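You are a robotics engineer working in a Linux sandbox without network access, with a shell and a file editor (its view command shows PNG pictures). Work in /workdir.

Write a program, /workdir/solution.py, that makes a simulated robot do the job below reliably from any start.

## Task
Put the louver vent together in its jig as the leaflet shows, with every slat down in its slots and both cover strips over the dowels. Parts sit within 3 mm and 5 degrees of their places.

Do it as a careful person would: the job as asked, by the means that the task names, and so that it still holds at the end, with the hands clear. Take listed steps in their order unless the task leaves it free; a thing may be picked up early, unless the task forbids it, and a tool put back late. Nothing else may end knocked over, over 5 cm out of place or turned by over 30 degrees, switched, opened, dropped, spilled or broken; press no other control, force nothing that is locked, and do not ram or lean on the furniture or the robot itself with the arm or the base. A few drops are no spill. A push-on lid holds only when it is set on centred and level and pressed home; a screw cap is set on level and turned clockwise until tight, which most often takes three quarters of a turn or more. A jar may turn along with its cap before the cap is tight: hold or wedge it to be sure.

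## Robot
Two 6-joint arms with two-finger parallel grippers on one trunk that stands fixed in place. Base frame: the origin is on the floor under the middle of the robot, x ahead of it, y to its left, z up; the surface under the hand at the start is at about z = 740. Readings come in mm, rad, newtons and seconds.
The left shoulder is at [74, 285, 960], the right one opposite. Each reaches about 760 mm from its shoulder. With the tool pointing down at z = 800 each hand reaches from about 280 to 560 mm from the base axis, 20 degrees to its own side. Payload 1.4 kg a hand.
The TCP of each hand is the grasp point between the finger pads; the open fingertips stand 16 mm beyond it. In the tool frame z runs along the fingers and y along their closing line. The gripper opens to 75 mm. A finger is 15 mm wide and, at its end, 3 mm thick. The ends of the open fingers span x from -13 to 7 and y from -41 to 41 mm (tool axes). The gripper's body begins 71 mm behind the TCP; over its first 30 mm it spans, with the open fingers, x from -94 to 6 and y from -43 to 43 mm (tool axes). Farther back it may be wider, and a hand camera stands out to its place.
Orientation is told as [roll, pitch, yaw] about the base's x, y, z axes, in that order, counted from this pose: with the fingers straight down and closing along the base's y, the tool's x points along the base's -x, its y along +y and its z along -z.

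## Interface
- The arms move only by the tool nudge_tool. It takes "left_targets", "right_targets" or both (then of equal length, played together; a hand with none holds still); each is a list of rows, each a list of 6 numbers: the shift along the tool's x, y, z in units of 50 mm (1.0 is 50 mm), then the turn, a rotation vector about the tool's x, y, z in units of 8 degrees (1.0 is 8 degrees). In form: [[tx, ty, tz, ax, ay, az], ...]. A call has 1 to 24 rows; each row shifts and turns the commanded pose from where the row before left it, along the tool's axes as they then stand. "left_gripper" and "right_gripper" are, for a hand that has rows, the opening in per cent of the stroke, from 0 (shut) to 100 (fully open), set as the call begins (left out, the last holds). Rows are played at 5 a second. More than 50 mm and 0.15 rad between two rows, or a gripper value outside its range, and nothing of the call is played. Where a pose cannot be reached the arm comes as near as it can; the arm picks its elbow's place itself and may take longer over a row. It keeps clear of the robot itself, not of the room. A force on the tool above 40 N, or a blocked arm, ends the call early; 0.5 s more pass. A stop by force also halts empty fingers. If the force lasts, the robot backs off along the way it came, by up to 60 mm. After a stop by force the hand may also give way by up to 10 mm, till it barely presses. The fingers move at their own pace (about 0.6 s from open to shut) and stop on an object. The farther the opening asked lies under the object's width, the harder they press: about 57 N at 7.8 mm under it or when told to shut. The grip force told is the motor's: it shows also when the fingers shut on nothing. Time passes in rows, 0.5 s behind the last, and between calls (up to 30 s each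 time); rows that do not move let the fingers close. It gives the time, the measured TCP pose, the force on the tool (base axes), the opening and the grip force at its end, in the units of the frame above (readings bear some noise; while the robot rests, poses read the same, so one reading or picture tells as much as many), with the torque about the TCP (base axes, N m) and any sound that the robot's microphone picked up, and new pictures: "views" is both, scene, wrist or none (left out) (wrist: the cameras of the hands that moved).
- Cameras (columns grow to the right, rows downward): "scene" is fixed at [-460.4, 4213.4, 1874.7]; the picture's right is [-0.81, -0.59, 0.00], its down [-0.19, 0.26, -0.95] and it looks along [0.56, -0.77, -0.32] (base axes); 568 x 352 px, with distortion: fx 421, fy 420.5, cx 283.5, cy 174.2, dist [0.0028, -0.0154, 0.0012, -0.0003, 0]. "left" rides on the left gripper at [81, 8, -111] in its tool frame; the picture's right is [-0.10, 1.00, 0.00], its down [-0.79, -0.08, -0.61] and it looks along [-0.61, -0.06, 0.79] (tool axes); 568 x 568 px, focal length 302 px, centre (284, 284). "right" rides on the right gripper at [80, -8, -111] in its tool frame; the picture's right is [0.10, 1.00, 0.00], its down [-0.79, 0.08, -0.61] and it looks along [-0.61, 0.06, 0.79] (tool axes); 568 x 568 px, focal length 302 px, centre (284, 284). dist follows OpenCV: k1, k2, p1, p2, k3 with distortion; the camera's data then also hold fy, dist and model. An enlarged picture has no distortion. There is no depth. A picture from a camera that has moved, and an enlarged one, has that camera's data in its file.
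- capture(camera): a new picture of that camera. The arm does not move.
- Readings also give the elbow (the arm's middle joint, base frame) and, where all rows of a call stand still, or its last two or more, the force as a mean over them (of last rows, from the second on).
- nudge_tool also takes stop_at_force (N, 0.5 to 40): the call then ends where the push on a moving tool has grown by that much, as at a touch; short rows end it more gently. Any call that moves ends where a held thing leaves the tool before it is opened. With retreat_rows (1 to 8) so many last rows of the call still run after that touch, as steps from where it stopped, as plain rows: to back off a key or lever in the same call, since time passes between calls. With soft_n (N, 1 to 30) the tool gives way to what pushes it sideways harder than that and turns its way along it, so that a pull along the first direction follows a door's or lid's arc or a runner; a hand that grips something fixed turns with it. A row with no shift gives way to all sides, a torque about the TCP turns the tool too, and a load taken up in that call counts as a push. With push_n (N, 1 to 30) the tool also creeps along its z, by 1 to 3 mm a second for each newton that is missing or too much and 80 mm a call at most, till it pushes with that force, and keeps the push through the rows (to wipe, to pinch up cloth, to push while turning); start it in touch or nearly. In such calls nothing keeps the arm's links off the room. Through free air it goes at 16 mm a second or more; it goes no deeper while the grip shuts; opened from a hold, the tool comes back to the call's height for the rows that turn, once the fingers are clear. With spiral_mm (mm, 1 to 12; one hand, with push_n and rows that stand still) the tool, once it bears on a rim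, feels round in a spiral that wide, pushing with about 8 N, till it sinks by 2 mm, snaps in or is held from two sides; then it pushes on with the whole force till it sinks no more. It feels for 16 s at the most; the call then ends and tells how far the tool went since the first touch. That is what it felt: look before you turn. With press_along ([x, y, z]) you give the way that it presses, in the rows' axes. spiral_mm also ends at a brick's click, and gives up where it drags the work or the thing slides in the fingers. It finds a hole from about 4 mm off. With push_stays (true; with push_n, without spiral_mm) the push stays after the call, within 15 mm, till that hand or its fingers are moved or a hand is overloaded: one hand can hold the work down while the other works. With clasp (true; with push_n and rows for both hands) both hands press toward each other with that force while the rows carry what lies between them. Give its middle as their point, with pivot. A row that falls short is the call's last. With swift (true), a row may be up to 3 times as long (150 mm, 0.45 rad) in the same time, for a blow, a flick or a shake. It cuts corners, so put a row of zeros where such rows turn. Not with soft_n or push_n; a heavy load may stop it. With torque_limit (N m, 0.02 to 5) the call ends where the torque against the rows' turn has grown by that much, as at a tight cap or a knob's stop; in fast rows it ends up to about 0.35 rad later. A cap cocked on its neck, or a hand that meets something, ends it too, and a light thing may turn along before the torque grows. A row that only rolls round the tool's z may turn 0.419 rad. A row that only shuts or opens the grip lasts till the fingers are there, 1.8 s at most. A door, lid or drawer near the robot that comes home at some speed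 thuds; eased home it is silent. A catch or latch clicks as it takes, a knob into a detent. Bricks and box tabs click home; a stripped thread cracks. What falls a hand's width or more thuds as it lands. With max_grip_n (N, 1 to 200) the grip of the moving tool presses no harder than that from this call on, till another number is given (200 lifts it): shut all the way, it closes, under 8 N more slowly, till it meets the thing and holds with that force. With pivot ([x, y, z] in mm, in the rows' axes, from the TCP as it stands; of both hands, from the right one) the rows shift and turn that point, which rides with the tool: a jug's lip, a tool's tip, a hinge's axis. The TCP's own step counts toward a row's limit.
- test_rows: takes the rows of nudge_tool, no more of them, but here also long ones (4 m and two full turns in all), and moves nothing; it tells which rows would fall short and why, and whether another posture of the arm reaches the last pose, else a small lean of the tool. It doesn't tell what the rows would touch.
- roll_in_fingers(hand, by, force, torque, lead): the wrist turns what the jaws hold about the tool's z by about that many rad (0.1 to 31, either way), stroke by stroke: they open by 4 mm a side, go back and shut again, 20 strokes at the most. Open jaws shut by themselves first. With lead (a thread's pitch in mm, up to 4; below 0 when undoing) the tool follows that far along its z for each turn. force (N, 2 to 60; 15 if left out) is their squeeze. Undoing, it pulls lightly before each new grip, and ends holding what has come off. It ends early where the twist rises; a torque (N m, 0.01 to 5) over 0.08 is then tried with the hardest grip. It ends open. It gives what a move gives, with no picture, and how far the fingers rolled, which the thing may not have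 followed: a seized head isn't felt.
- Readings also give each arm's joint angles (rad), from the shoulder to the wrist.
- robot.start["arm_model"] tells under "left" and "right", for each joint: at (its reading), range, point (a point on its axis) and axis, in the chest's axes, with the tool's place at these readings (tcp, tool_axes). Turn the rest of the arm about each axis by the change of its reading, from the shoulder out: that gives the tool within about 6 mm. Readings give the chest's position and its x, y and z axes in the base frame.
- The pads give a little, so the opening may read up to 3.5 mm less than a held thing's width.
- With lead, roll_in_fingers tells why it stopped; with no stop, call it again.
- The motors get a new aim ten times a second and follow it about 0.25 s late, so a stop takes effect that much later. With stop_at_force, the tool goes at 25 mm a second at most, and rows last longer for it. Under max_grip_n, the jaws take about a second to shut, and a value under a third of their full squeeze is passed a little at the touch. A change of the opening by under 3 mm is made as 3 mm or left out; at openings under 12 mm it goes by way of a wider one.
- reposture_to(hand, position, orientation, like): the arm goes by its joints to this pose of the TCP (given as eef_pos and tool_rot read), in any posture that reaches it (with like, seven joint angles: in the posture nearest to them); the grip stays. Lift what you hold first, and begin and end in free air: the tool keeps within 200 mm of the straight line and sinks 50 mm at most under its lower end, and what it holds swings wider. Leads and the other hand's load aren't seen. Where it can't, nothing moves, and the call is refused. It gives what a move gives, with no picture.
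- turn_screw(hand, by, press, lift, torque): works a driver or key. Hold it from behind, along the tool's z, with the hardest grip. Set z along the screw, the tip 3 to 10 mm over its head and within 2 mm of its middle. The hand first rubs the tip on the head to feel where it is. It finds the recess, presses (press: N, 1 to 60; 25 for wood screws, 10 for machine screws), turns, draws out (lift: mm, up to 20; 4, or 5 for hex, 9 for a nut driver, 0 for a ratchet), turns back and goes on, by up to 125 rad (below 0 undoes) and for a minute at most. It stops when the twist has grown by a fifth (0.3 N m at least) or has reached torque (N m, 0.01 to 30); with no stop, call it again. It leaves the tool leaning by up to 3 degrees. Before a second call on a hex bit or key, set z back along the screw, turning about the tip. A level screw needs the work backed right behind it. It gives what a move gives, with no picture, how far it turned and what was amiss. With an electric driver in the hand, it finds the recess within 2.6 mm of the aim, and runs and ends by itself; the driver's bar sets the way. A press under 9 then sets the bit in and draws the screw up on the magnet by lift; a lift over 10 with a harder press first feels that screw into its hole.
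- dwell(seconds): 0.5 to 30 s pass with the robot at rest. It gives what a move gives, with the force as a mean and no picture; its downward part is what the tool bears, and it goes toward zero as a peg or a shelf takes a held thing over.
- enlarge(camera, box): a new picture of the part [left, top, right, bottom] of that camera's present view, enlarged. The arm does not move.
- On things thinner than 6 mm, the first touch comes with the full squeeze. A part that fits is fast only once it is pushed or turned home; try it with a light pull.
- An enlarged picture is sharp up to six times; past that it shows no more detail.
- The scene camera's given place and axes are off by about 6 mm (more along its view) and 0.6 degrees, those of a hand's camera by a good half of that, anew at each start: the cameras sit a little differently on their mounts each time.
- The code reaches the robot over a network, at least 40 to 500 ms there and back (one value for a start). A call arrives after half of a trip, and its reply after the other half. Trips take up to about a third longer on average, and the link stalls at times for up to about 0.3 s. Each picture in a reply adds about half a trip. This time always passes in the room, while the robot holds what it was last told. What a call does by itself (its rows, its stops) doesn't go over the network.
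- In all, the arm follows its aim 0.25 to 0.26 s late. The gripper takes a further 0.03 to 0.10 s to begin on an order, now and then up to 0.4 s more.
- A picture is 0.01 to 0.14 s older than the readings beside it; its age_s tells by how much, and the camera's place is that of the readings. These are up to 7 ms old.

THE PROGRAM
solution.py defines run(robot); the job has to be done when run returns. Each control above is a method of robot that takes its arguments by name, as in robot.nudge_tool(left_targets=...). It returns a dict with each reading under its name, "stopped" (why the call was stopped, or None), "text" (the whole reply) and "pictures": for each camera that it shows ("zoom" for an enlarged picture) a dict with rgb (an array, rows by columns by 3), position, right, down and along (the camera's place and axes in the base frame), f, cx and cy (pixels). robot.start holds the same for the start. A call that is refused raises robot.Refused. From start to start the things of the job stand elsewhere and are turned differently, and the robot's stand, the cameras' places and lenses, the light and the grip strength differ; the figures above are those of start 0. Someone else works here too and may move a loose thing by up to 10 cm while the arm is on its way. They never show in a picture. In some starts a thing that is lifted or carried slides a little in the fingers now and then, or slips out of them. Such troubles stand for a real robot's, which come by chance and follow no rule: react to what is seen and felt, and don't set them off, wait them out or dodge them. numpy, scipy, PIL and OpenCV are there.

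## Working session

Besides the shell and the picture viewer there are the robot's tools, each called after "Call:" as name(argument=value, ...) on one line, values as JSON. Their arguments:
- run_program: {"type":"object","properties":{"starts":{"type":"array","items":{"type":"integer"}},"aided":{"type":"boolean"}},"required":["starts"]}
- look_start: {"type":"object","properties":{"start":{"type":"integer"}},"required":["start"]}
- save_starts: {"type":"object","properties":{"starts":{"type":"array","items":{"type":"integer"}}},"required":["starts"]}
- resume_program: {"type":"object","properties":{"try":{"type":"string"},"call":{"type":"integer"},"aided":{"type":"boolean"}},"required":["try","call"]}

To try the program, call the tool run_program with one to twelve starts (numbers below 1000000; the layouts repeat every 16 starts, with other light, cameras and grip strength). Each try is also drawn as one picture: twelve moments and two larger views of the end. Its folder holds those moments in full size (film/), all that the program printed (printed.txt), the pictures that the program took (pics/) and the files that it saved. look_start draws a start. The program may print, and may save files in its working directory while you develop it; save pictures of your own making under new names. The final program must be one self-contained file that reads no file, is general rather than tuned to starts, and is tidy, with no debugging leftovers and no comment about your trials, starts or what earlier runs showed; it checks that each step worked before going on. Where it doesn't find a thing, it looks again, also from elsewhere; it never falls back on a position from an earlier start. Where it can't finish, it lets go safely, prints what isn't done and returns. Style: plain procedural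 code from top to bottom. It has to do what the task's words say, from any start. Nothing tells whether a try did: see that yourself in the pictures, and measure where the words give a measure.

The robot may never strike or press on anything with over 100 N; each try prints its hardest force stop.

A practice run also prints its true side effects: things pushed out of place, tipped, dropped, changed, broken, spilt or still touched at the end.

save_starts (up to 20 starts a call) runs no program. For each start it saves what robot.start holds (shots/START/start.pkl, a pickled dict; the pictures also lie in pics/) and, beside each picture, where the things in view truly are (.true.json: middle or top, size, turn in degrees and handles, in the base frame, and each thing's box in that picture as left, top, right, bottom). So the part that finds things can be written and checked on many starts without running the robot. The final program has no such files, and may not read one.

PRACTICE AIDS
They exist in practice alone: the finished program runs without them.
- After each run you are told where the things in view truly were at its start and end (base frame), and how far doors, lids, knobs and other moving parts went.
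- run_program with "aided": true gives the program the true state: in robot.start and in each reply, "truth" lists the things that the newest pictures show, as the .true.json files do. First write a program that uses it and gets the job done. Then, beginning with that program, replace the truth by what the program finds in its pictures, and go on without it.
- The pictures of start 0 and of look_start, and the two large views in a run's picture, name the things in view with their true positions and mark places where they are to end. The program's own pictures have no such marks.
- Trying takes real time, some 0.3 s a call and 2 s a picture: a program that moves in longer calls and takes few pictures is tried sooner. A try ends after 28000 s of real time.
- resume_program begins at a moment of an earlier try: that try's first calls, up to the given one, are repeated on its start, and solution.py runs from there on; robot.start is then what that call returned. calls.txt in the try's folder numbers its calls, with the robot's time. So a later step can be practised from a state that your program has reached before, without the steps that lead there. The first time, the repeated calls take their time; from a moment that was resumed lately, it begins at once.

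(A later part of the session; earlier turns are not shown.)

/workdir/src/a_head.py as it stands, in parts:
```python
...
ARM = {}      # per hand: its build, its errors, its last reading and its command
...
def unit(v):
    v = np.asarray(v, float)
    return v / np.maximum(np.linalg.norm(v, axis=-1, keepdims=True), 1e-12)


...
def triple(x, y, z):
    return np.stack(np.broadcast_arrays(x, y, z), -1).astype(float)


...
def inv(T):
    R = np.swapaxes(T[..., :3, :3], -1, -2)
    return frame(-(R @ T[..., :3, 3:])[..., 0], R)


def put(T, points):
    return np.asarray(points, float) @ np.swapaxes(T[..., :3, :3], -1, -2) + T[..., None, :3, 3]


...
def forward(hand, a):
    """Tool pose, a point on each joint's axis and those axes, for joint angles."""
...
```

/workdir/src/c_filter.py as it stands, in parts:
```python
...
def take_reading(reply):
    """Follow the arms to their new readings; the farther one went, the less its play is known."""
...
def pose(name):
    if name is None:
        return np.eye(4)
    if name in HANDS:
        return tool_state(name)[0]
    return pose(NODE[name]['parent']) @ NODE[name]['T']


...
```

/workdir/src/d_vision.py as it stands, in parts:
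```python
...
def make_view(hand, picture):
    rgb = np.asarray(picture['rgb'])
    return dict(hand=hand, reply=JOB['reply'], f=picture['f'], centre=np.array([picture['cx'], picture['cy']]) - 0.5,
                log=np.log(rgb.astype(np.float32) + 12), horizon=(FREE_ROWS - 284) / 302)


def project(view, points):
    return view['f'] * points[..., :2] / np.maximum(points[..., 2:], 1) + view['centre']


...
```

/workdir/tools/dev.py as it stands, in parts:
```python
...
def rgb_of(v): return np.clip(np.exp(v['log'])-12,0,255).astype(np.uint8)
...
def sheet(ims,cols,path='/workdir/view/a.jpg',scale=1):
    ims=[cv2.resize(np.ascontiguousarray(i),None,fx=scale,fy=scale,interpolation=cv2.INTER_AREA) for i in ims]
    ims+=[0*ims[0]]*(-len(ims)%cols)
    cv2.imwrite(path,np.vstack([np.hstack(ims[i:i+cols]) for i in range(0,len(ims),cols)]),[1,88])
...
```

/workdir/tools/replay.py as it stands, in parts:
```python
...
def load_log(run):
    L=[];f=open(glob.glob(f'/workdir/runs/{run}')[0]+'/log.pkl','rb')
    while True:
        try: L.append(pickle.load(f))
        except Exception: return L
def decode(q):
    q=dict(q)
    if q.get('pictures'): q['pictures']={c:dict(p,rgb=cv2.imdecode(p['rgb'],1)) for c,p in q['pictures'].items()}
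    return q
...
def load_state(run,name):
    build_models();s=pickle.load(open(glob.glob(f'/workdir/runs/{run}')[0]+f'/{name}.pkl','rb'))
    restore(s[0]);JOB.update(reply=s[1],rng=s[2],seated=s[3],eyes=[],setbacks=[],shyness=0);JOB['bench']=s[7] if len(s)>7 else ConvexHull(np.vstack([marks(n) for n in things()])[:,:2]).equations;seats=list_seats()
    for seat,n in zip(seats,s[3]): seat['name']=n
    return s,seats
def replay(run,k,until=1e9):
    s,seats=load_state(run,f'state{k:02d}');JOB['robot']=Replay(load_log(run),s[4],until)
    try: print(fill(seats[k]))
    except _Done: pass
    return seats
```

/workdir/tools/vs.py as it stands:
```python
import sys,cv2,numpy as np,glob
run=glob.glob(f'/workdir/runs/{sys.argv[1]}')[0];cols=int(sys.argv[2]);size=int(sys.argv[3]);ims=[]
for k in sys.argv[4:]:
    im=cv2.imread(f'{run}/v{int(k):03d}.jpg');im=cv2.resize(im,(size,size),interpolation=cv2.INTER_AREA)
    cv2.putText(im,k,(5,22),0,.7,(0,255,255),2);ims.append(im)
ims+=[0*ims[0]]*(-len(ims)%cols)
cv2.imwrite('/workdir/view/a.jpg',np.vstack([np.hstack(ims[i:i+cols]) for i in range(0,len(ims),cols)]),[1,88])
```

```bash
cd /workdir; python3 tools/vs.py 016_start1 3 500 76 77 79 81 83 85; sed -n '/SEAT 2/,/SEAT 3/p' runs/016_start14/trace.txt | grep -v '  off\|settle' | cut -c1-170
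```

```text
[123] SEAT 2 left rail t=206 cpu=15
[124] LEG rail 1 right cost 3.7 tip [-16.1   0.    0.4] z [-0.41, 0.0, -0.91] open 58 askew 0 lift 1.9 rel 54
[128]   refit rail 1 True v [36] moved [ 0.2 -0.1  0.4  0.  -0.1 -0. ] tally [47, 50, 11, 12]
[132]   grip r 0 -> 37.8 58.3N
[136]   refit rail 1 True v [37] moved [-0.5 -0.1 -0.7 -0.  -0.2  0.1] tally [18, 24, 4, 6]
[137] LEG rail 1 right cost 3.7 tip [-15.6   0.1   1.2] z [-0.41, 0.0, -0.91] lift 1.9 rel 54
[137]   park ['left']
[150]   refit rail 1 True v [38, 40] moved [ 0.3 -0.2  0.6 -0.6 -0.4 -0.1] tally [21, 24, 4, 6] [46, 61, 12, 23]
[167]   refit rail 1 True v [42] moved [-0.2  0.   0.6  0.1 -0.6 -0.1] tally [45, 56, 14, 25]
[168] SETBACK in put_in : the rail 1 did not go in
[169] LEG rail 1 right cost 5.2 tip [-15.7   0.2   0.2] z [-0.42, 0.01, -0.91] lift 1.9 rel 54
[177]   refit rail 1 True v [43, 45] moved [ 0.7 -0.   0.3  0.2 -0.6 -0.2] tally [21, 24, 4, 6] [44, 60, 8, 18]
[195]   refit rail 1 True v [47] moved [-0.6  0.   0.5  0.1 -0.3 -0.1] tally [40, 52, 12, 18]
[197] SETBACK in put_in : the rail 1 did not go in
[198] LEG rail 1 right cost 10.3 tip [-15.7   0.1  -0.4] z [-0.44, 0.0, -0.9] lift 1.9 rel 54
[207]   refit rail 1 True v [48, 49] moved [ 0.4  0.  -0.7 -0.1  0.1 -0.1] tally [20, 24, 4, 6] [31, 40, 11, 13]
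[222]   refit rail 1 True v [50] moved [ 0.1 -0.   0.5 -0.1 -0.3  0. ] tally [31, 40, 13, 16]
[224] SETBACK in put_in : the rail 1 did not go in
[225] LEG rail 1 right cost 13.7 tip [-16.2   0.1  -0.1] z [-0.44, 0.0, -0.9] stop [ 499.5 -266.   759. ] aloft False
[231]   refit rail 1 True v [51] moved [ 0.1  0.  -0.3  0.1 -0.3 -0. ] tally [28, 46, 24, 32]
[236]   grip r 56 -> 55.6 0.0N
[238] LEG rail 1 right cost 4.5 tip [-0.5  0.   1.9] z [0.71, 0.0, -0.71] open 58 askew 0 lift 1.0 rel 54
[242]   refit rail 1 True v [53] moved [ 0.1  1.1 -0.3 -0.1  0.   0. ] tally [55, 57, 0, 0]
[246]   refit rail 1 True v [54] moved [-0.2 -0.2  0.2  0.3  0.2  0. ] tally [63, 81, 14, 22]
[253]   grip r 0 -> 37.4 57.9N
[257]   refit rail 1 True v [55] moved [ 1.5  0.   2.8  0.   0.1 -0.1] tally [37, 49, 0, 1]
[258] LEG rail 1 right cost 1.8 tip [-2.  -0.  -0.8] z [0.71, 0.0, -0.71] lift 1.0 rel 53
[258]   park ['left']
[274]   refit rail 1 True v [57, 59] moved [-0.   0.2 -0.4  0.4  0.3  0.1] tally [34, 48, 0, 0] [58, 78, 18, 21]
[292]   refit rail 1 True v [61] moved [-0.3  0.   0.2  0.   0.4  0. ] tally [56, 72, 17, 27]
[294] SETBACK in put_in : the rail 1 did not go in
[295] LEG rail 1 right cost 2.9 tip [-1.6 -0.2 -0.7] z [0.72, -0.01, -0.7] lift 1.0 rel 53
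[305]   refit rail 1 True v [63, 65] moved [ 0.4  0.  -0.2 -0.1  0.1 -0.2] tally [34, 46, 0, 0] [53, 61, 24, 28]
[314] SETBACK in put_in : the rail 1 did not go in
[315] LEG rail 1 right cost 5.8 tip [-2.  -0.3 -0.6] z [0.72, -0.0, -0.7] lift 1.0 rel 53
[322]   refit rail 1 True v [66, 67] moved [ 0.3 -0.  -0.1 -0.1  0.1 -0.1] tally [35, 47, 2, 3] [53, 62, 17, 19]
[337]   refit rail 1 True v [68] moved [-0.3 -0.   0.5 -0.   0.4 -0.1] tally [40, 49, 17, 18]
[339] SETBACK in put_in : the rail 1 did not go in
[340] LEG rail 1 right cost 10.6 tip [-2.1 -0.2 -1. ] z [0.73, 0.0, -0.69] lift 1.0 rel 53
[349]   refit rail 1 True v [70, 72] moved [-0.3 -0.  -0.4 -0.1  0.3 -0.1] tally [34, 45, 0, 0] [52, 63, 22, 32]
[365]   refit rail 1 True v [74] moved [-0.2  0.   0.   0.   0.4  0.1] tally [52, 59, 26, 32]
[367] SETBACK in put_in : the rail 1 did not go in
[368] LEG rail 1 right cost 9.6 tip [-1.6 -0.2 -0.8] z [0.73, 0.0, -0.68] stop [540.7  67.6 759. ] aloft False
[374]   refit rail 1 True v [75] moved [-0.5 -0.  -0.2 -0.   0.1 -0.1] tally [47, 63, 19, 26]
[379]   grip r 55 -> 55.6 0.0N
[381] LEG rail 1 left cost 1.4 tip [-31.5   0.   -1.3] z [-0.21, 0.0, -0.98] open 58 askew 0 lift 0.0 rel 54
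[381]   park ['right']
[387]   refit rail 1 True v [76] moved [-1.  -0.8  0.9 -0.   0.5  0.1] tally [54, 59, 16, 18]
[391]   grip l 0 -> 37.8 57.9N
[395]   refit rail 1 True v [77] moved [-1.8 -0.   2.   0.   0.9 -0.2] tally [21, 24, 4, 6]
[396] LEG rail 1 left cost 0.0 tip [-29.7  -0.1  -3.7] z [-0.19, -0.0, -0.98] lift 0.0 rel 54
[407]   refit rail 1 True v [78, 80] moved [ 0.3  0.1  1.8 -0.4 -1.1  0.1] tally [20, 24, 3, 6] [44, 54, 20, 26]
[416]   refit rail 1 True v [82] moved [0.2 0.1 0.  0.1 0.1 0.1] tally [21, 27, 13, 18]
[417]   grip l 54 -> 53.5 0.0N
[423]   refit rail 1 True v [84, 85] moved [ 0.4  0.3 -0.6 -0.3  0.1 -0.1] tally [51, 65, 18, 28] [43, 48, 12, 12]
[423] SEAT 3 right rail t=1037 cpu=33
```

View /workdir/view/a.jpg

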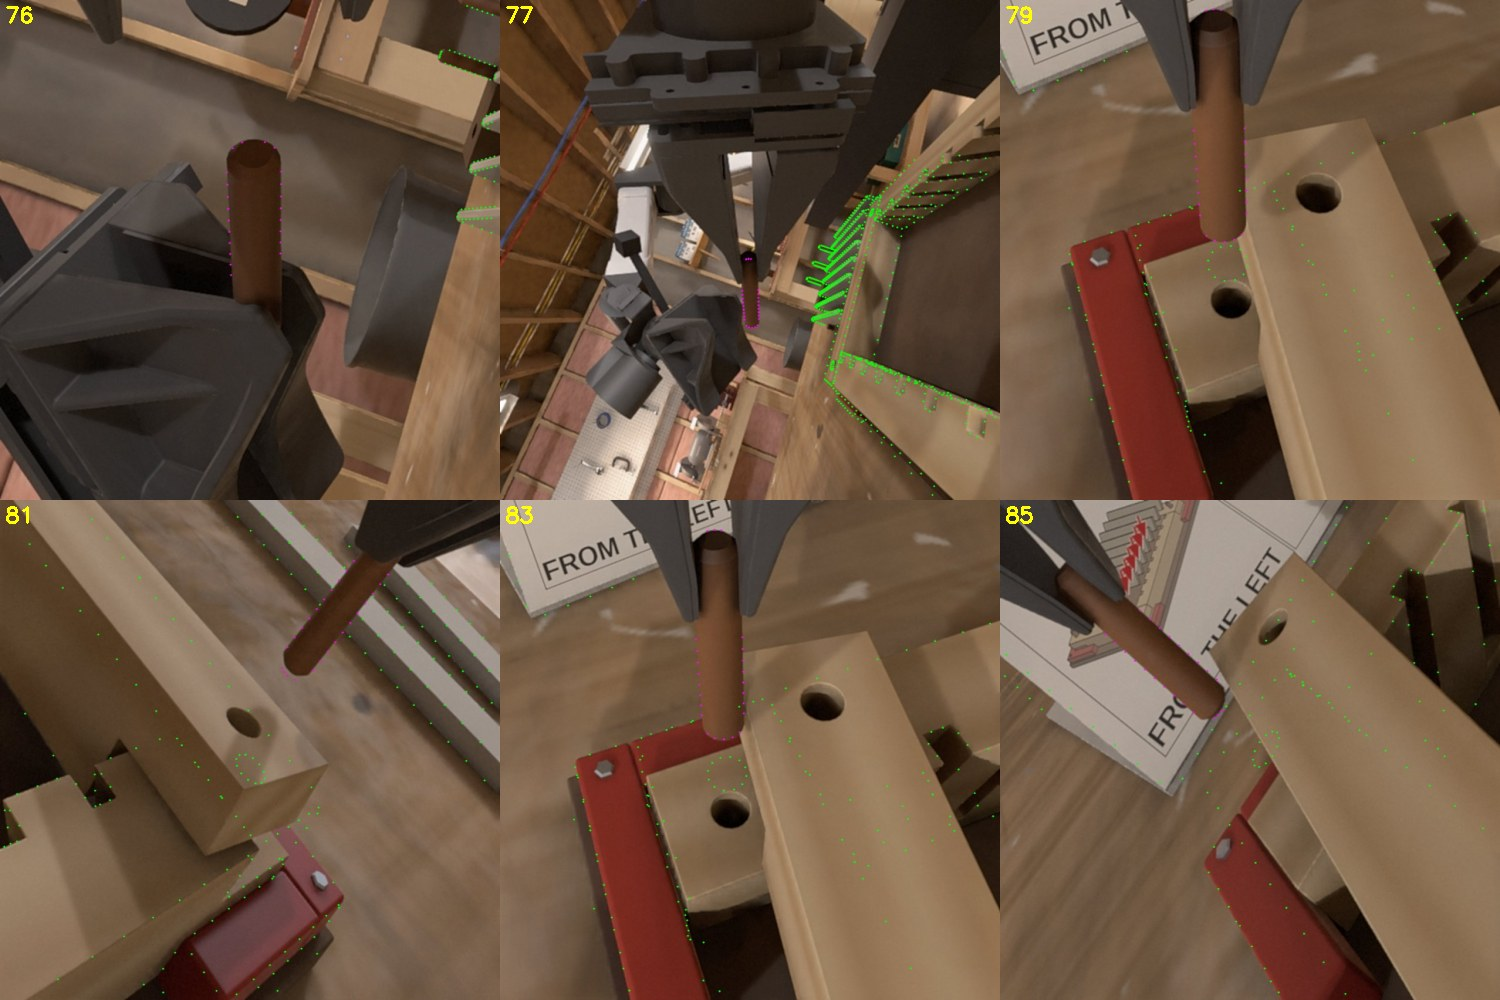

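```bash
cd /workdir; sed -n '/SEAT 2/,/SEAT 3/p' runs/016_start14/trace.txt | grep  '  off\|settle\|SETB' | cut -c1-100 | head -64; python3 tools/vs.py 016_start14 3 520 42 47 50 61 68 74
```

```text
[130]   settle r 2 [-0.1 -0.8  0.8  0.4  0.3  0.1]
[144]   settle r 2 [ 0.8  2.3  2.  -0.4 -0.2 -0.1]
[153]   settle r 3 [-0.1 -1.  -0.1 -0.1 -0.  -0. ]
[155]   off [0.9 2.3 4.7 0.9 2.4 4.1]
[156]   off [ 1.3 -0.3  4.4  1.3 -0.9  2.1]
[157]   off [ 1.7 -2.7 19.   1.8 -1.6 14.7]
[158]   off [ 0.4 -1.6 17.2  0.4 -1.4 14.7]
[160]   off [-0.8 -0.8 15.3 -0.8 -2.6 14.5]
[162]   off [-1.5 -1.5 13.4 -1.5 -2.7 13.5]
[167]   off [ 1.4 -3.3 18.3  1.4 -2.5 17.7]
[168] SETBACK in put_in : the rail 1 did not go in
[171]   settle r 1 [-1.4  0.6  2.5 -0.2 -0.1 -0.1]
[181]   settle r 4 [-1.9  2.4  3.7 -0.4 -0.1  0.1]
[183]   off [1.2 5.6 6.3 1.2 6.1 4.3]
[184]   off [-2.3  6.8 -2.3 -2.3  6.4  0.2]
[185]   off [-1.8  4.9  7.1 -1.8  4.6  7.9]
[186]   off [-1.7  4.7  6.1 -1.7  4.4  7. ]
[188]   off [-2.6  4.6  3.8 -2.6  3.7  5.9]
[190]   off [-3.8  3.7  1.5 -3.8  2.6  4.9]
[195]   off [0.1 3.  7.7 0.1 3.2 8.1]
[197] SETBACK in put_in : the rail 1 did not go in
[201]   settle r 2 [-1.1  0.2 -0.5  0.   0.1 -0.1]
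[211]   off [-0.2  5.3  1.1 -0.2  6.2 -0.7]
[213]   off [-0.1  3.5  7.4 -0.1  4.5  6.4]
[214]   off [-1.   4.2  6.6 -1.   4.4  5.4]
[216]   off [-2.1  4.2  4.5 -2.1  3.9  4.9]
[218]   off [-3.1  3.6  2.  -3.1  3.1  4.2]
[222]   off [0.2 2.6 7.9 0.2 3.4 7.5]
[224] SETBACK in put_in : the rail 1 did not go in
[234]   settle r 3 [-0.6  0.8  0.1  0.2 -0.1 -0.3]
[251]   settle r 3 [ 0.5  0.2 -0.2  0.1  0.   0.1]
[266]   settle r 3 [ 0.2  1.2 -1.5  0.1 -0.   0.2]
[278]   settle r 4 [ 0.6  0.1 -0.9 -0.2  0.  -0.1]
[280]   off [0.1 4.4 2.2 0.1 4.1 1.9]
[281]   off [-0.9  4.7 -4.7 -0.9  4.8 -6.5]
[282]   off [-0.6  2.5  7.2 -0.6  3.   6.6]
[283]   off [-0.1  1.7  5.9 -0.1  2.6  6.4]
[285]   off [-0.5  1.6  5.3 -0.5  2.8  5. ]
[287]   off [-1.8  1.5  4.6 -1.9  3.1  2.8]
[292]   off [0.9 0.8 7.9 0.9 1.1 8. ]
[294] SETBACK in put_in : the rail 1 did not go in
[298]   settle r 2 [ 1.9 -0.7 -0.2  0.   0.1 -0. ]
[309]   settle r 4 [ 0.8  0.2  1.5 -0.1  0.1 -0.1]
[311]   off [0.8 3.9 4.4 0.8 3.7 5.3]
[312]   off [ 0.4 -1.4  3.7  0.4 -1.9  4. ]
[314] SETBACK in put_in : the rail 1 did not go in
[317]   settle r 1 [ 0.5 -0.2  0.9 -0.   0.2  0. ]
[324]   settle r 2 [ 0.5 -0.9  0.2  0.1  0.1 -0.1]
[326]   off [1.  4.1 2.  1.  4.5 2.4]
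[327]   off [-0.6  4.7 -4.8 -0.6  4.7 -6.8]
[328]   off [-2.2  2.7  7.1 -2.2  3.6  6.7]
[329]   off [-0.6  1.7  5.7 -0.6  2.5  6.7]
[331]   off [-1.3  2.1  5.4 -1.3  3.2  4.8]
[333]   off [-1.9  1.8  4.4 -1.9  2.7  3. ]
[337]   off [-0.1  1.6  8.  -0.1  1.5  8.1]
[339] SETBACK in put_in : the rail 1 did not go in
[342]   settle r 1 [ 1.3 -0.5  0.3  0.1  0.2 -0.1]
[353]   off [0.2 4.7 4.1 0.2 4.4 4.8]
[354]   off [-2.   5.  -2.  -2.   5.4 -4.3]
[355]   off [-0.7  2.9  8.1 -0.7  2.8  7.5]
[356]   off [-0.3  2.3  6.5 -0.3  2.6  7.1]
[358]   off [-0.7  2.1  6.3 -0.7  2.8  6.4]
[360]   off [-1.9  1.4  5.  -1.9  2.6  3.5]
[365]   off [0.1 1.  7.4 0.1 1.  8.2]
```

View /workdir/view/a.jpg

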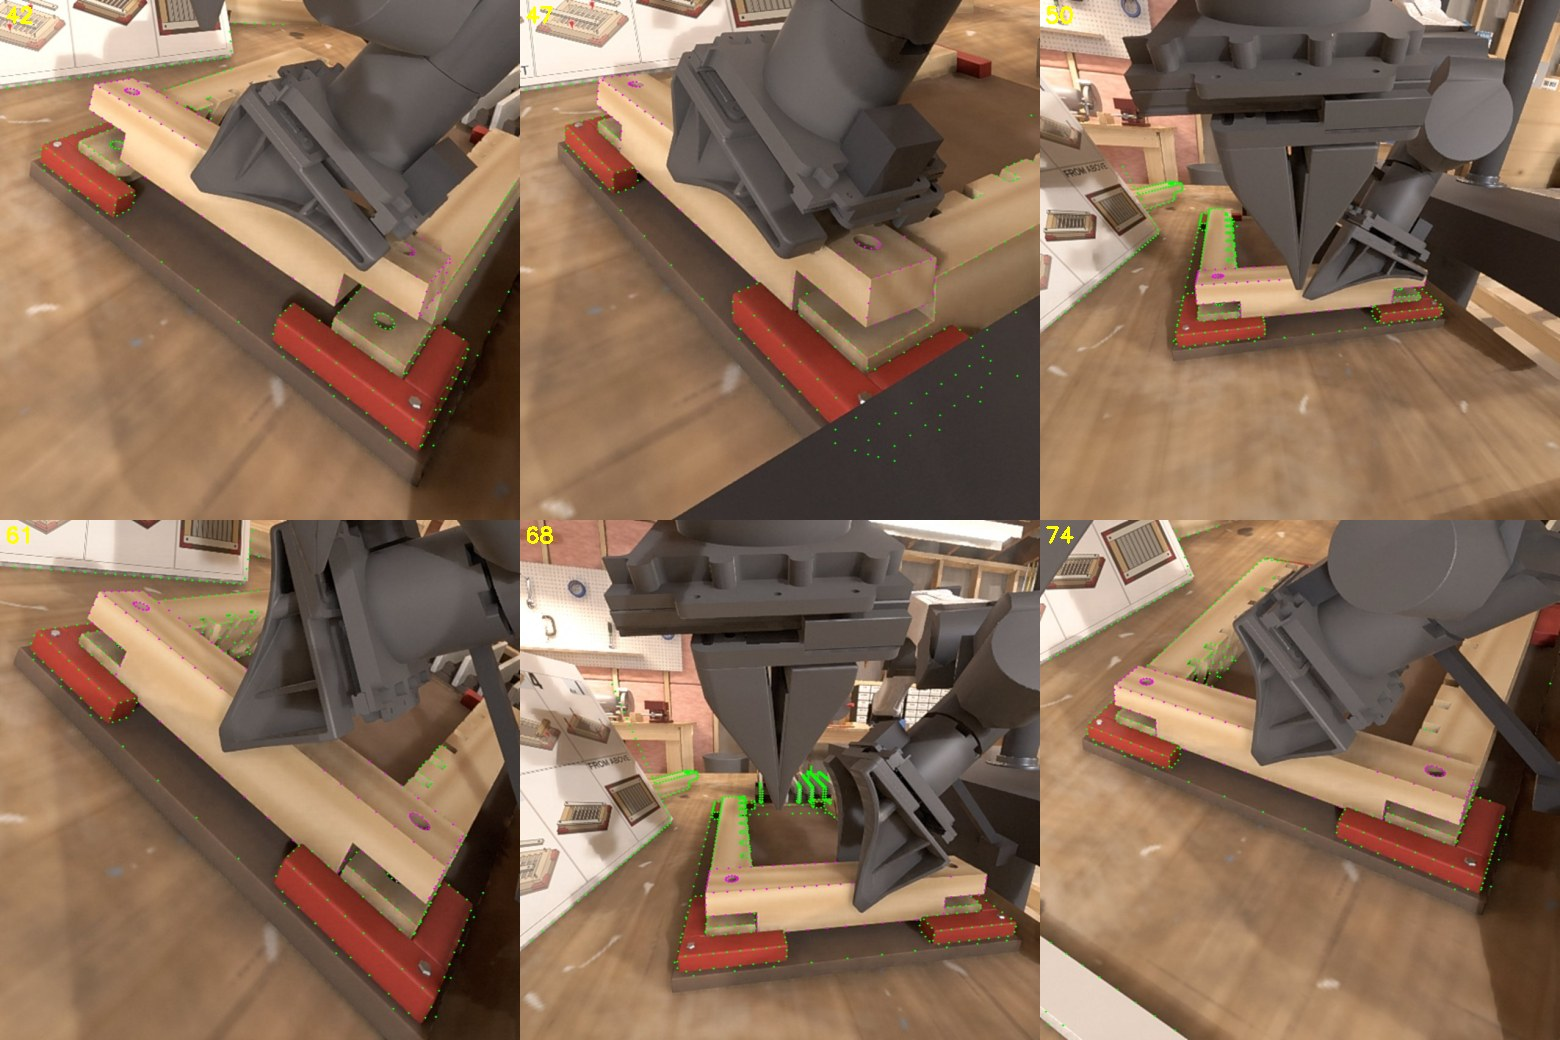

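```bash
cd /workdir; for s in 8 1 3; do echo == $s; sed -n '1,/SEAT 4/p' runs/016_start$s/trace.txt | grep 'SEAT\|LEG\|SETB\|STOP\|TEXT\|push_home\|search' | cut -c1-150; done
```

```text
== 8
[42] SEAT 0 far stile t=70 cpu=11
[43] LEG far stile left cost 0.0 tip [-0.7  0.  -3. ] z [0.0, 0.0, -1.0] open 58 askew 0 lift 0.0 rel 54
[54] LEG far stile left cost 0.0 tip [-2.1 -0.  -2.4] z [-0.01, -0.0, -1.0] lift 0.0 rel 54
[77] SEAT 1 near stile t=143 cpu=13
[78] LEG near stile left cost 0.2 tip [-0.7  0.  -1.5] z [0.21, 0.0, -0.98] open 58 askew 0 lift 0.0 rel 54
[85] SETBACK in take : the near stile was not where it had been
[86]   search ['near stile']
[96] LEG near stile left cost 0.9 tip [21.6  0.  -1.5] z [0.21, 0.0, -0.98] open 58 askew 0 lift 0.0 rel 54
[111] LEG near stile left cost 0.0 tip [24.   0.1  2.9] z [0.21, 0.0, -0.98] lift 0.0 rel 54
[137] SETBACK in check_seat : the near stile was not seen in its seat
[138]   search ['near stile']
[146] LEG near stile right cost 0.0 tip [ 0.7 -0.  -3. ] z [-0.0, 0.0, -1.0] open 58 askew 0 lift 0.0 rel 54
[161] LEG near stile right cost 0.0 tip [1.3 0.  0.3] z [-0.0, -0.0, -1.0] lift 0.0 rel 54
[186] SEAT 2 left rail t=380 cpu=27
[187] LEG rail 2 right cost 3.7 tip [-15.9   0.    1.9] z [0.71, 0.0, -0.71] open 58 askew 0 lift 1.0 rel 54
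[207] LEG rail 2 right cost 2.1 tip [-19.8  -0.1   1.2] z [0.7, -0.01, -0.71] lift 1.0 rel 54
[229]   TEXT right hand out of reach, approached as far as the arm can: row 11 (row 11: the arm would meet the robot's body; short by 6.0 mm and 0.017
[229] SETBACK in glide : the arm was stopped
[230] LEG rail 2 right cost 3.2 tip [-19.8  -0.1   1.4] z [0.71, -0.01, -0.71] lift 1.0 rel 54
[232]   TEXT right hand out of reach, approached as far as the arm can: row 3 (row 3: the arm would meet the robot's body; short by 5.0 mm and 0.017 r
[232] SETBACK in glide : the arm was stopped
[233] LEG rail 2 right cost 6.6 tip [-19.8  -0.1   1.4] z [0.71, -0.01, -0.71] lift 1.0 rel 54
[235]   TEXT right hand out of reach, approached as far as the arm can: row 3 (row 3: the arm would meet the robot's body; short by 9.0 mm and 0.017 r
[235] SETBACK in glide : the arm was stopped
[236] LEG rail 2 right cost 13.2 tip [-19.8  -0.1   1.4] z [0.71, -0.01, -0.71] stop [ 545.2 -120.9  759. ] aloft False
[250] LEG rail 2 right cost 4.3 tip [-0.5  0.   1.9] z [0.71, 0.0, -0.71] open 58 askew 0 lift 1.0 rel 54
[268] LEG rail 2 right cost 2.5 tip [-0.4 -0.   1.6] z [0.7, 0.0, -0.71] lift 1.0 rel 54
[307] SEAT 3 right rail t=703 cpu=35
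[308] LEG rail 1 right cost 2.2 tip [-0.5  0.   1.9] z [0.71, 0.0, -0.71] open 58 askew 0 lift 0.0 rel 54
[317] SETBACK in take : the rail 1 was not where it had been
[318]   search ['rail 1']
[324] LEG rail 1 right cost 0.7 tip [14.8  0.  -0.2] z [0.41, 0.0, -0.91] open 58 askew 0 lift 0.0 rel 54
[337] LEG rail 1 right cost 0.0 tip [14.6 -0.1  0.6] z [0.4, 0.0, -0.91] lift 0.0 rel 54
[361] SEAT 4 far left dowel t=805 cpu=40
== 1
[42] SEAT 0 far stile t=64 cpu=11
[43] LEG far stile left cost 0.1 tip [-0.7  0.  -1.5] z [0.21, 0.0, -0.98] open 58 askew 0 lift 0.0 rel 54
[54] LEG far stile left cost 0.0 tip [-2.  -0.1  0.2] z [0.21, 0.0, -0.98] lift 0.0 rel 54
[77] SEAT 1 near stile t=135 cpu=13
[78] LEG near stile left cost 0.0 tip [-0.7  0.  -3. ] z [0.0, 0.0, -1.0] open 58 askew 0 lift 0.0 rel 54
[90] LEG near stile left cost 0.0 tip [-0.9 -0.1 -0.9] z [-0.0, 0.0, -1.0] lift 0.0 rel 54
[117] SEAT 2 left rail t=220 cpu=15
[118] LEG rail 2 right cost 3.4 tip [-15.9   0.    1.9] z [0.71, 0.0, -0.71] open 58 askew 0 lift 0.0 rel 54
[138] LEG rail 2 right cost 10.8 tip [-20.1   0.1   1. ] z [0.71, -0.01, -0.71] stop [552.4 103.2 759. ] aloft False
[152] LEG rail 2 left cost 1.5 tip [14.7  0.  -1.3] z [-0.21, 0.0, -0.98] open 58 askew 0 lift 0.0 rel 54
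[161] SETBACK in take : the rail 2 was not where it had been
[162]   search ['rail 2']
[168] LEG rail 2 left cost 2.1 tip [30.2  0.  -3. ] z [0.0, 0.0, -1.0] open 58 askew 8 lift 0.0 rel 54
[182] LEG rail 2 left cost 0.0 tip [30.   0.  -2.6] z [-0.0, -0.0, -1.0] lift 0.0 rel 54
[210] SEAT 3 right rail t=408 cpu=23
[211] LEG rail 1 right cost 0.0 tip [-0.7  0.  -3. ] z [0.0, 0.0, -1.0] open 58 askew 0 lift 0.0 rel 54
[224] LEG rail 1 right cost 0.0 tip [-0.8 -0.1 -3.3] z [-0.01, 0.0, -1.0] lift 0.0 rel 54
[249] SEAT 4 far left dowel t=479 cpu=26
== 3
[42] SEAT 0 far stile t=59 cpu=11
[43] LEG far stile left cost 6.6 tip [-22.8   0.    1.9] z [0.71, 0.0, -0.71] open 58 askew 0 lift 2.7 rel 54
[59] LEG far stile left cost 4.4 tip [-23.    0.1   8.5] z [0.72, 0.01, -0.69] lift 2.7 rel 54
[85] SEAT 1 near stile t=137 cpu=14
[86] LEG near stile left cost 0.1 tip [-0.7  0.  -1.5] z [0.21, 0.0, -0.98] open 58 askew 0 lift 0.0 rel 54
[99] LEG near stile left cost 0.0 tip [-1.1 -0.  -0.4] z [0.21, 0.0, -0.98] lift 0.0 rel 54
[125] SEAT 2 left rail t=213 cpu=16
[126] LEG rail 1 right cost 14.1 tip [-46.8   0.    1.9] z [0.71, 0.0, -0.71] open 58 askew 0 stop [435.8   0.7 863.8] aloft True
[140] LEG rail 1 right cost 10.5 tip [-48.6   0.2   3.4] z [0.71, -0.01, -0.71] stop [ 508.7 -127.   891.1] aloft True
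[145] LEG rail 1 left cost 5.9 tip [-31.5   0.   -0.2] z [0.41, 0.0, -0.91] open 58 askew 0 lift 0.0 rel 54
[158] LEG rail 1 left cost 0.0 tip [-31.3   0.    0.2] z [0.41, 0.0, -0.91] lift 0.0 rel 54
[182] SEAT 3 right rail t=333 cpu=20
[183] LEG rail 2 right cost 0.2 tip [-0.7  0.  -1.5] z [0.21, 0.0, -0.98] open 58 askew 0 lift 0.0 rel 54
[197] LEG rail 2 right cost 0.1 tip [-1.  -0.  -0.9] z [0.21, -0.0, -0.98] lift 0.0 rel 54
[225] SEAT 4 far left dowel t=413 cpu=22
```

```bash
cd /workdir; sed -n '/SEAT 1/,/SEAT 2/p' runs/016_start8/trace.txt | cut -c1-170 | grep -v settle; sed -n '/^\[308\]/,/^\[324\]/p' runs/016_start8/trace.txt | cut -c1-170;  sed -n '/^\[138\]/,/^\[168\]/p' runs/016_start1/trace.txt | cut -c1-170; sed -n '/^\[207\]/,/^\[233\]/p' runs/016_start8/trace.txt | cut -c1-270
```

```text
[77] SEAT 1 near stile t=143 cpu=13
[78] LEG near stile left cost 0.2 tip [-0.7  0.  -1.5] z [0.21, 0.0, -0.98] open 58 askew 0 lift 0.0 rel 54
[82]   refit near stile False v [24] moved [0. 0. 0. 0. 0. 0.] tally [82, 101, 1, 14]
[85]   refit near stile False v [25] moved [0. 0. 0. 0. 0. 0.] tally [127, 204, 5, 29]
[85] SETBACK in take : the near stile was not where it had been
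[86]   search ['near stile']
[93]   find ['near stile'] False [] v 26 27
[96]   find ['near stile'] True [('near stile', [520.0, 88.0, 759.0], -88)] v 26 28
[96] LEG near stile left cost 0.9 tip [21.6  0.  -1.5] z [0.21, 0.0, -0.98] open 58 askew 0 lift 0.0 rel 54
[101]   refit near stile True v [30] moved [-0.5  1.3  0.4 -0.   0.1  0. ] tally [84, 98, 10, 14]
[106]   grip l 0 -> 37.7 56.1N
[110]   refit near stile True v [31] moved [-2.4 -0.3 -4.4 -0.2  0.2  0.4] tally [60, 81, 0, 0]
[111] LEG near stile left cost 0.0 tip [24.   0.1  2.9] z [0.21, 0.0, -0.98] lift 0.0 rel 54
[111]   park ['right']
[123]   refit near stile True v [32, 33] moved [-0.3  0.   0.4 -0.1  0.2 -0. ] tally [65, 81, 0, 0] [69, 123, 17, 39]
[126]   off [-1.1 -1.8 -0.4 -1.1 -1.9  0.7]
[127]   off [-0.9 -0.1  0.1 -0.9 -0.9  0.4]
[130]   refit near stile False v [34] moved [0. 0. 0. 0. 0. 0.] tally [2, 116, 0, 34]
[130]   off [-0.9  1.  -0.5 -0.9  0.5  0.1]
[131]   grip l 54 -> 53.6 0.1N
[137]   refit near stile False v [35, 37] moved [0. 0. 0. 0. 0. 0.] tally [3, 148, 0, 35] [81, 92, 11, 14]
[137] SETBACK in check_seat : the near stile was not seen in its seat
[138]   search ['near stile']
[146]   find ['near stile'] True [('near stile', [253.0, 76.0, 775.0], -89)] v 38 39
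[146] LEG near stile right cost 0.0 tip [ 0.7 -0.  -3. ] z [-0.0, 0.0, -1.0] open 58 askew 0 lift 0.0 rel 54
[146]   park ['left']
[152]   refit near stile True v [40] moved [ 1.4  1.4 -1.3 -0.  -0.3  0.1] tally [81, 99, 8, 15]
[156]   grip r 0 -> 37.7 56.4N
[160]   refit near stile True v [41] moved [-0.6 -0.  -3.3  0.  -0.2  0.3] tally [52, 62, 0, 0]
[161] LEG near stile right cost 0.0 tip [1.3 0.  0.3] z [-0.0, -0.0, -1.0] lift 0.0 rel 54
[171]   refit near stile True v [42, 43] moved [-0.1  0.  -0.1 -0.  -0.  -0.1] tally [52, 61, 0, 0] [70, 96, 38, 46]
[176]   off [-0.7 -3.1 -0.9 -0.7 -3.1 -0.6]
[177]   off [ 0.2 -0.9 -0.2  0.2 -1.3  0.1]
[180]   refit near stile True v [44] moved [ 0.1  0.   0.   0.1  0.  -0. ] tally [58, 90, 29, 44]
[180]   off [-0.3 -0.7  0.  -0.3  0.2  0.2]
[181]   grip r 54 -> 53.6 0.1N
[186]   refit near stile True v [45, 46] moved [ 0.3  0.1  0.1  0.2 -0.  -0.2] tally [95, 142, 28, 44] [84, 104, 9, 15]
[186]   off [-0.3 -0.8  0.  -0.3  0.6  0.1]
[186] SEAT 2 left rail t=380 cpu=27
[308] LEG rail 1 right cost 2.2 tip [-0.5  0.   1.9] z [0.71, 0.0, -0.71] open 58 askew 0 lift 0.0 rel 54
[313]   refit rail 1 False v [70] moved [0. 0. 0. 0. 0. 0.] tally [1, 54, 0, 0]
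[317]   refit rail 1 False v [72] moved [0. 0. 0. 0. 0. 0.] tally [5, 96, 0, 20]
[317] SETBACK in take : the rail 1 was not where it had been
[318]   search ['rail 1']
[324]   find ['rail 1'] True [('rail 1', [586.0, -295.0, 759.0], 49)] v 73 74
[138] LEG rail 2 right cost 10.8 tip [-20.1   0.1   1. ] z [0.71, -0.01, -0.71] stop [552.4 103.2 759. ] aloft False
[144]   refit rail 2 True v [35] moved [-0.2 -0.1  0.   0.2  0.  -0.1] tally [50, 65, 23, 35]
[148]   settle r 4 [-0.9 -0.1 -1.  -0.1  0.2  0.1]
[150]   grip r 56 -> 55.7 0.1N
[152] LEG rail 2 left cost 1.5 tip [14.7  0.  -1.3] z [-0.21, 0.0, -0.98] open 58 askew 0 lift 0.0 rel 54
[152]   park ['right']
[158]   refit rail 2 False v [36] moved [0. 0. 0. 0. 0. 0.] tally [5, 49, 1, 12]
[161]   refit rail 2 False v [37] moved [0. 0. 0. 0. 0. 0.] tally [28, 92, 0, 24]
[161] SETBACK in take : the rail 2 was not where it had been
[162]   search ['rail 2']
[168]   find ['rail 2'] True [('rail 2', [540.0, 34.0, 759.0], 83)] v 38 39
[207] LEG rail 2 right cost 2.1 tip [-19.8  -0.1   1.2] z [0.7, -0.01, -0.71] lift 1.0 rel 54
[207]   park ['left']
[215]   settle r 2 [ 1.2 -1.8  2.2  0.   0.1 -0.2]
[221]   refit rail 2 True v [51, 52] moved [ 0.1 -0.  -0.2  0.2  0.1 -0.1] tally [39, 56, 5, 7] [55, 69, 16, 20]
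[223]   settle r 2 [ 0.6 -0.6  0.7  0.3  0.2 -0. ]
[225]   off [-0.3  4.4  4.1 -0.3  2.6  5.2]
[226]   off [-1.4  4.7 -0.6 -1.4  4.3 -2.3]
[227]   off [-0.2  2.   7.  -0.2  1.6  8.9]
[228]   off [1.  1.3 6.1 1.  0.6 9.2]
[229]   TEXT right hand out of reach, approached as far as the arm can: row 11 (row 11: the arm would meet the robot's body; short by 6.0 mm and 0.017 rad)
[229] SETBACK in glide : the arm was stopped
[230] LEG rail 2 right cost 3.2 tip [-19.8  -0.1   1.4] z [0.71, -0.01, -0.71] lift 1.0 rel 54
[232]   TEXT right hand out of reach, approached as far as the arm can: row 3 (row 3: the arm would meet the robot's body; short by 5.0 mm and 0.017 rad)
[232] SETBACK in glide : the arm was stopped
[233] LEG rail 2 right cost 6.6 tip [-19.8  -0.1   1.4] z [0.71, -0.01, -0.71] lift 1.0 rel 54
```

```bash
cd /workdir; python3 tools/vs.py 016_start8 2 600 33 34 24 25
```

```text
(no output)
```

View /workdir/view/a.jpg

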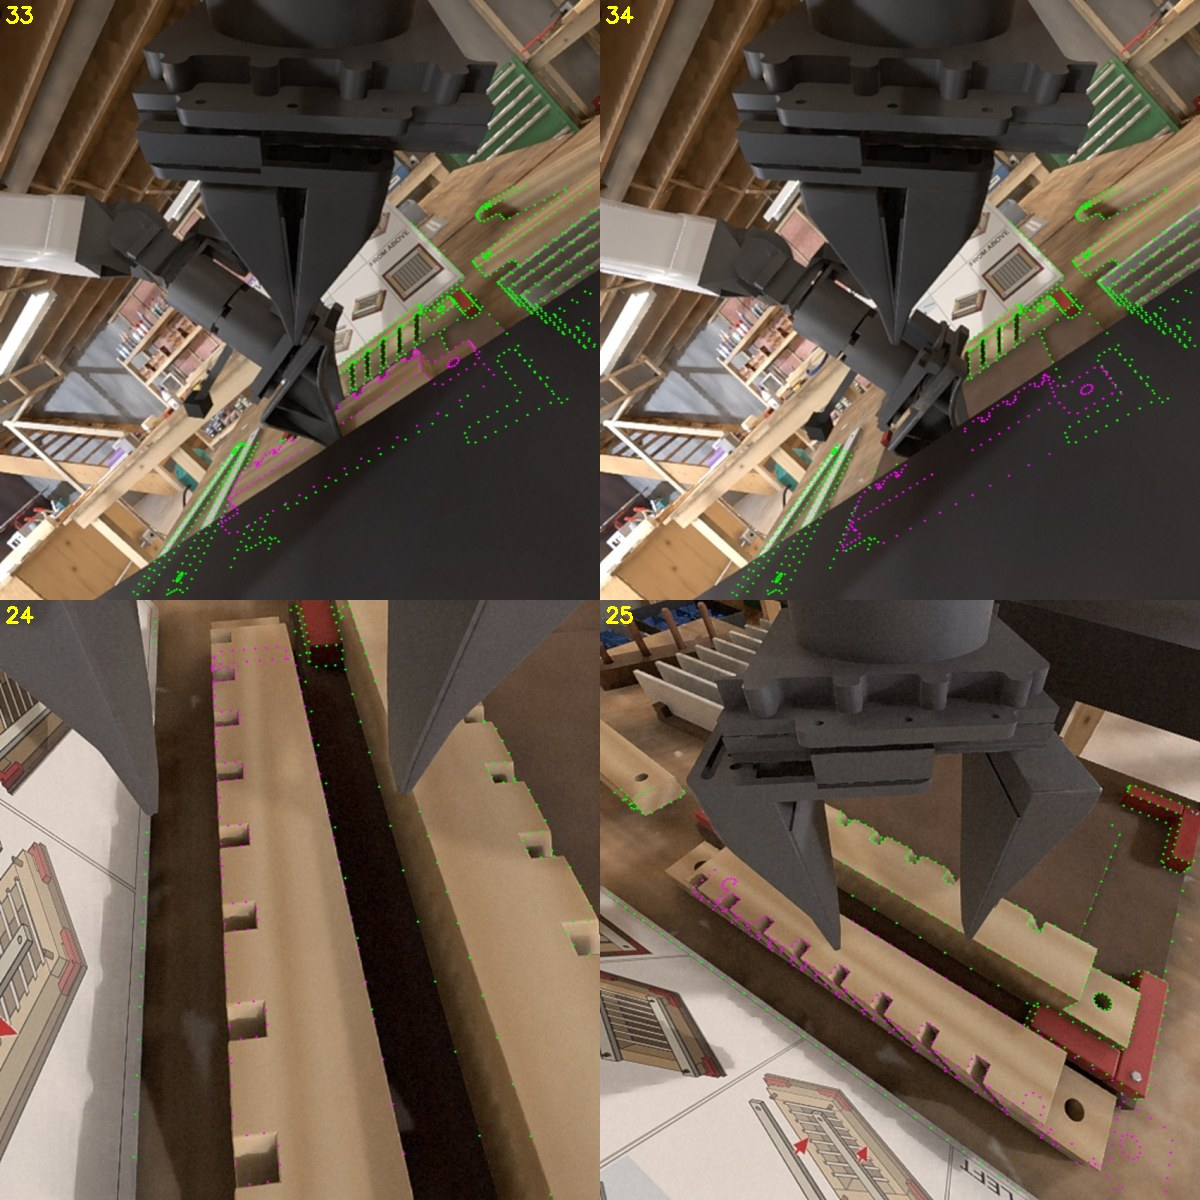

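```bash
cd /workdir; cat > /tmp/t.py <<'E'
exec(open('tools/dev.py').read()); exec(open('tools/replay.py').read())
def plane(run,st,call,p,q,size):
    L=load_log(run);s,seats=load_state(run,st)
    while L[call][0]!='capture': call-=1
    take_reading(L[call-1][2]);h=L[call][1]['camera'];C=pose(h+' camera')
    r=[np.r_[((size-np.array(x))*568/size-284)/302,1]@C[:3,:3].T for x in (p,q)]
    n=unit(np.cross(*r));print(run,h,C[:3,3],n,n@C[:3,3],np.degrees(ARM[h]['angles']),unit(r[0]),unit(r[1]))
    print(forward(h,ARM[h]['angles'])[1])
    for z in (830,846,860,880,900): print(z,[ (C[:3,3]+k*(z-C[2,3])/k[2]).round() for k in r])
plane('016_start8','sb0137',123,(110,590),(595,275),600)
plane('016_start14','sb0197',195,(700-520,519),(1039-520,318),520)
E
python3 /tmp/t.py
```

```text
016_start8 right [   5.59 -122.17  946.31] [-0.49 -0.01 -0.87] -824.3374028094122 [  80.34 -148.45  153.77   27.92  -25.36   75.15] [ 0.32  0.93 -0.2 ] [ 0.85 -0.2  -0.48]
[[  59.9  -300.      0.  ]
 [  63.26 -280.27  960.  ]
 [  25.52 -502.01 1098.12]
 [  67.64 -254.51 1074.73]
 [  78.02 -193.54 1034.2 ]
 [  78.02 -193.54 1034.2 ]]
830 [array([198., 426., 830.]), array([ 212., -170.,  830.])]
846 [array([171., 351., 846.]), array([ 183., -164.,  846.])]
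860 [array([148., 285., 860.]), array([ 159., -158.,  860.])]
880 [array([115., 190., 880.]), array([ 123., -149.,  880.])]
900 [array([ 82.,  96., 900.]), array([  88., -141.,  900.])]
016_start14 left [ 77.1  417.62 968.69] [-0.75 -0.05 -0.66] -715.3047443114832 [  57.9  -128.34  126.39   87.03  -45.2    81.22] [ 0.66 -0.12 -0.74] [ 0.28 -0.93 -0.24]
[[  60.    300.2     0.  ]
 [  70.65  317.18  960.1 ]
 [ -16.37  178.47 1167.17]
 [ 117.57  391.96 1175.75]
 [ 120.94  397.33 1102.08]
 [ 120.94  397.33 1102.08]]
830 [array([199., 395., 830.]), array([ 235., -111.,  830.])]
846 [array([185., 398., 846.]), array([217., -50., 846.])]
860 [array([173., 400., 860.]), array([201.,   3., 860.])]
880 [array([155., 403., 880.]), array([178.,  80., 880.])]
900 [array([138., 406., 900.]), array([155., 156., 900.])]
```

View /workdir/runs/016_start8/film.png

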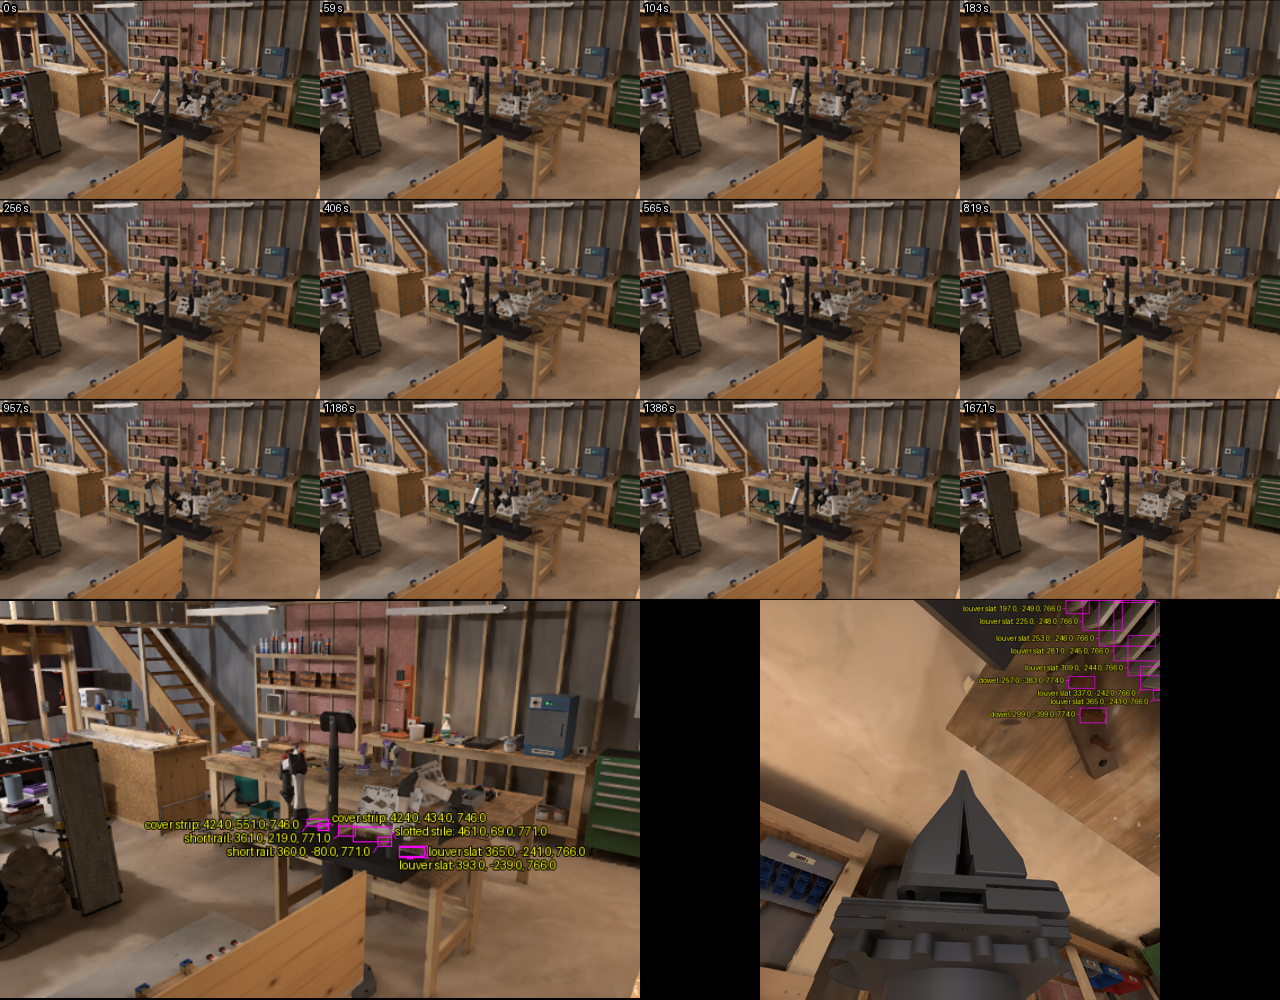

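```bash
cd /workdir; cat > /tmp/t.py <<'E'
exec(open('tools/dev.py').read()); exec(open('tools/replay.py').read())
ims=[]
def show(run,st,calls):
    L=load_log(run);s,seats=load_state(run,st)
    for call in calls:
        while L[call][0]!='capture': call-=1
        take_reading(L[call-1][2]);h=L[call][1]['camera'];v=make_view(h,decode(L[call][2])['pictures'][h]);C=pose(h+' camera')
        im=(255*(rgb_of(v)[...,::-1]/255.)**.55).astype(np.uint8).copy()
        for (x,z),c in (((122,846),(0,0,255)),((122,880),(0,255,0)),((140,870),(255,255,0)),((122,800),(255,0,255))):
            P=put(inv(C),triple(x,np.arange(-545,546,10),z));P=P[P[:,2]>20]
            for p in project(v,P): cv2.circle(im,tuple(np.clip(p,-9,999).astype(int).tolist()),1,c,-1)
        ims.append(im[::-1,::-1])
show('016_start8','sb0137',[123,85,6])
show('016_start14','sb0197',[195,21,42])
sheet(ims,3,scale=.9)
E
python3 /tmp/t.py
```

```text
(no output)
```

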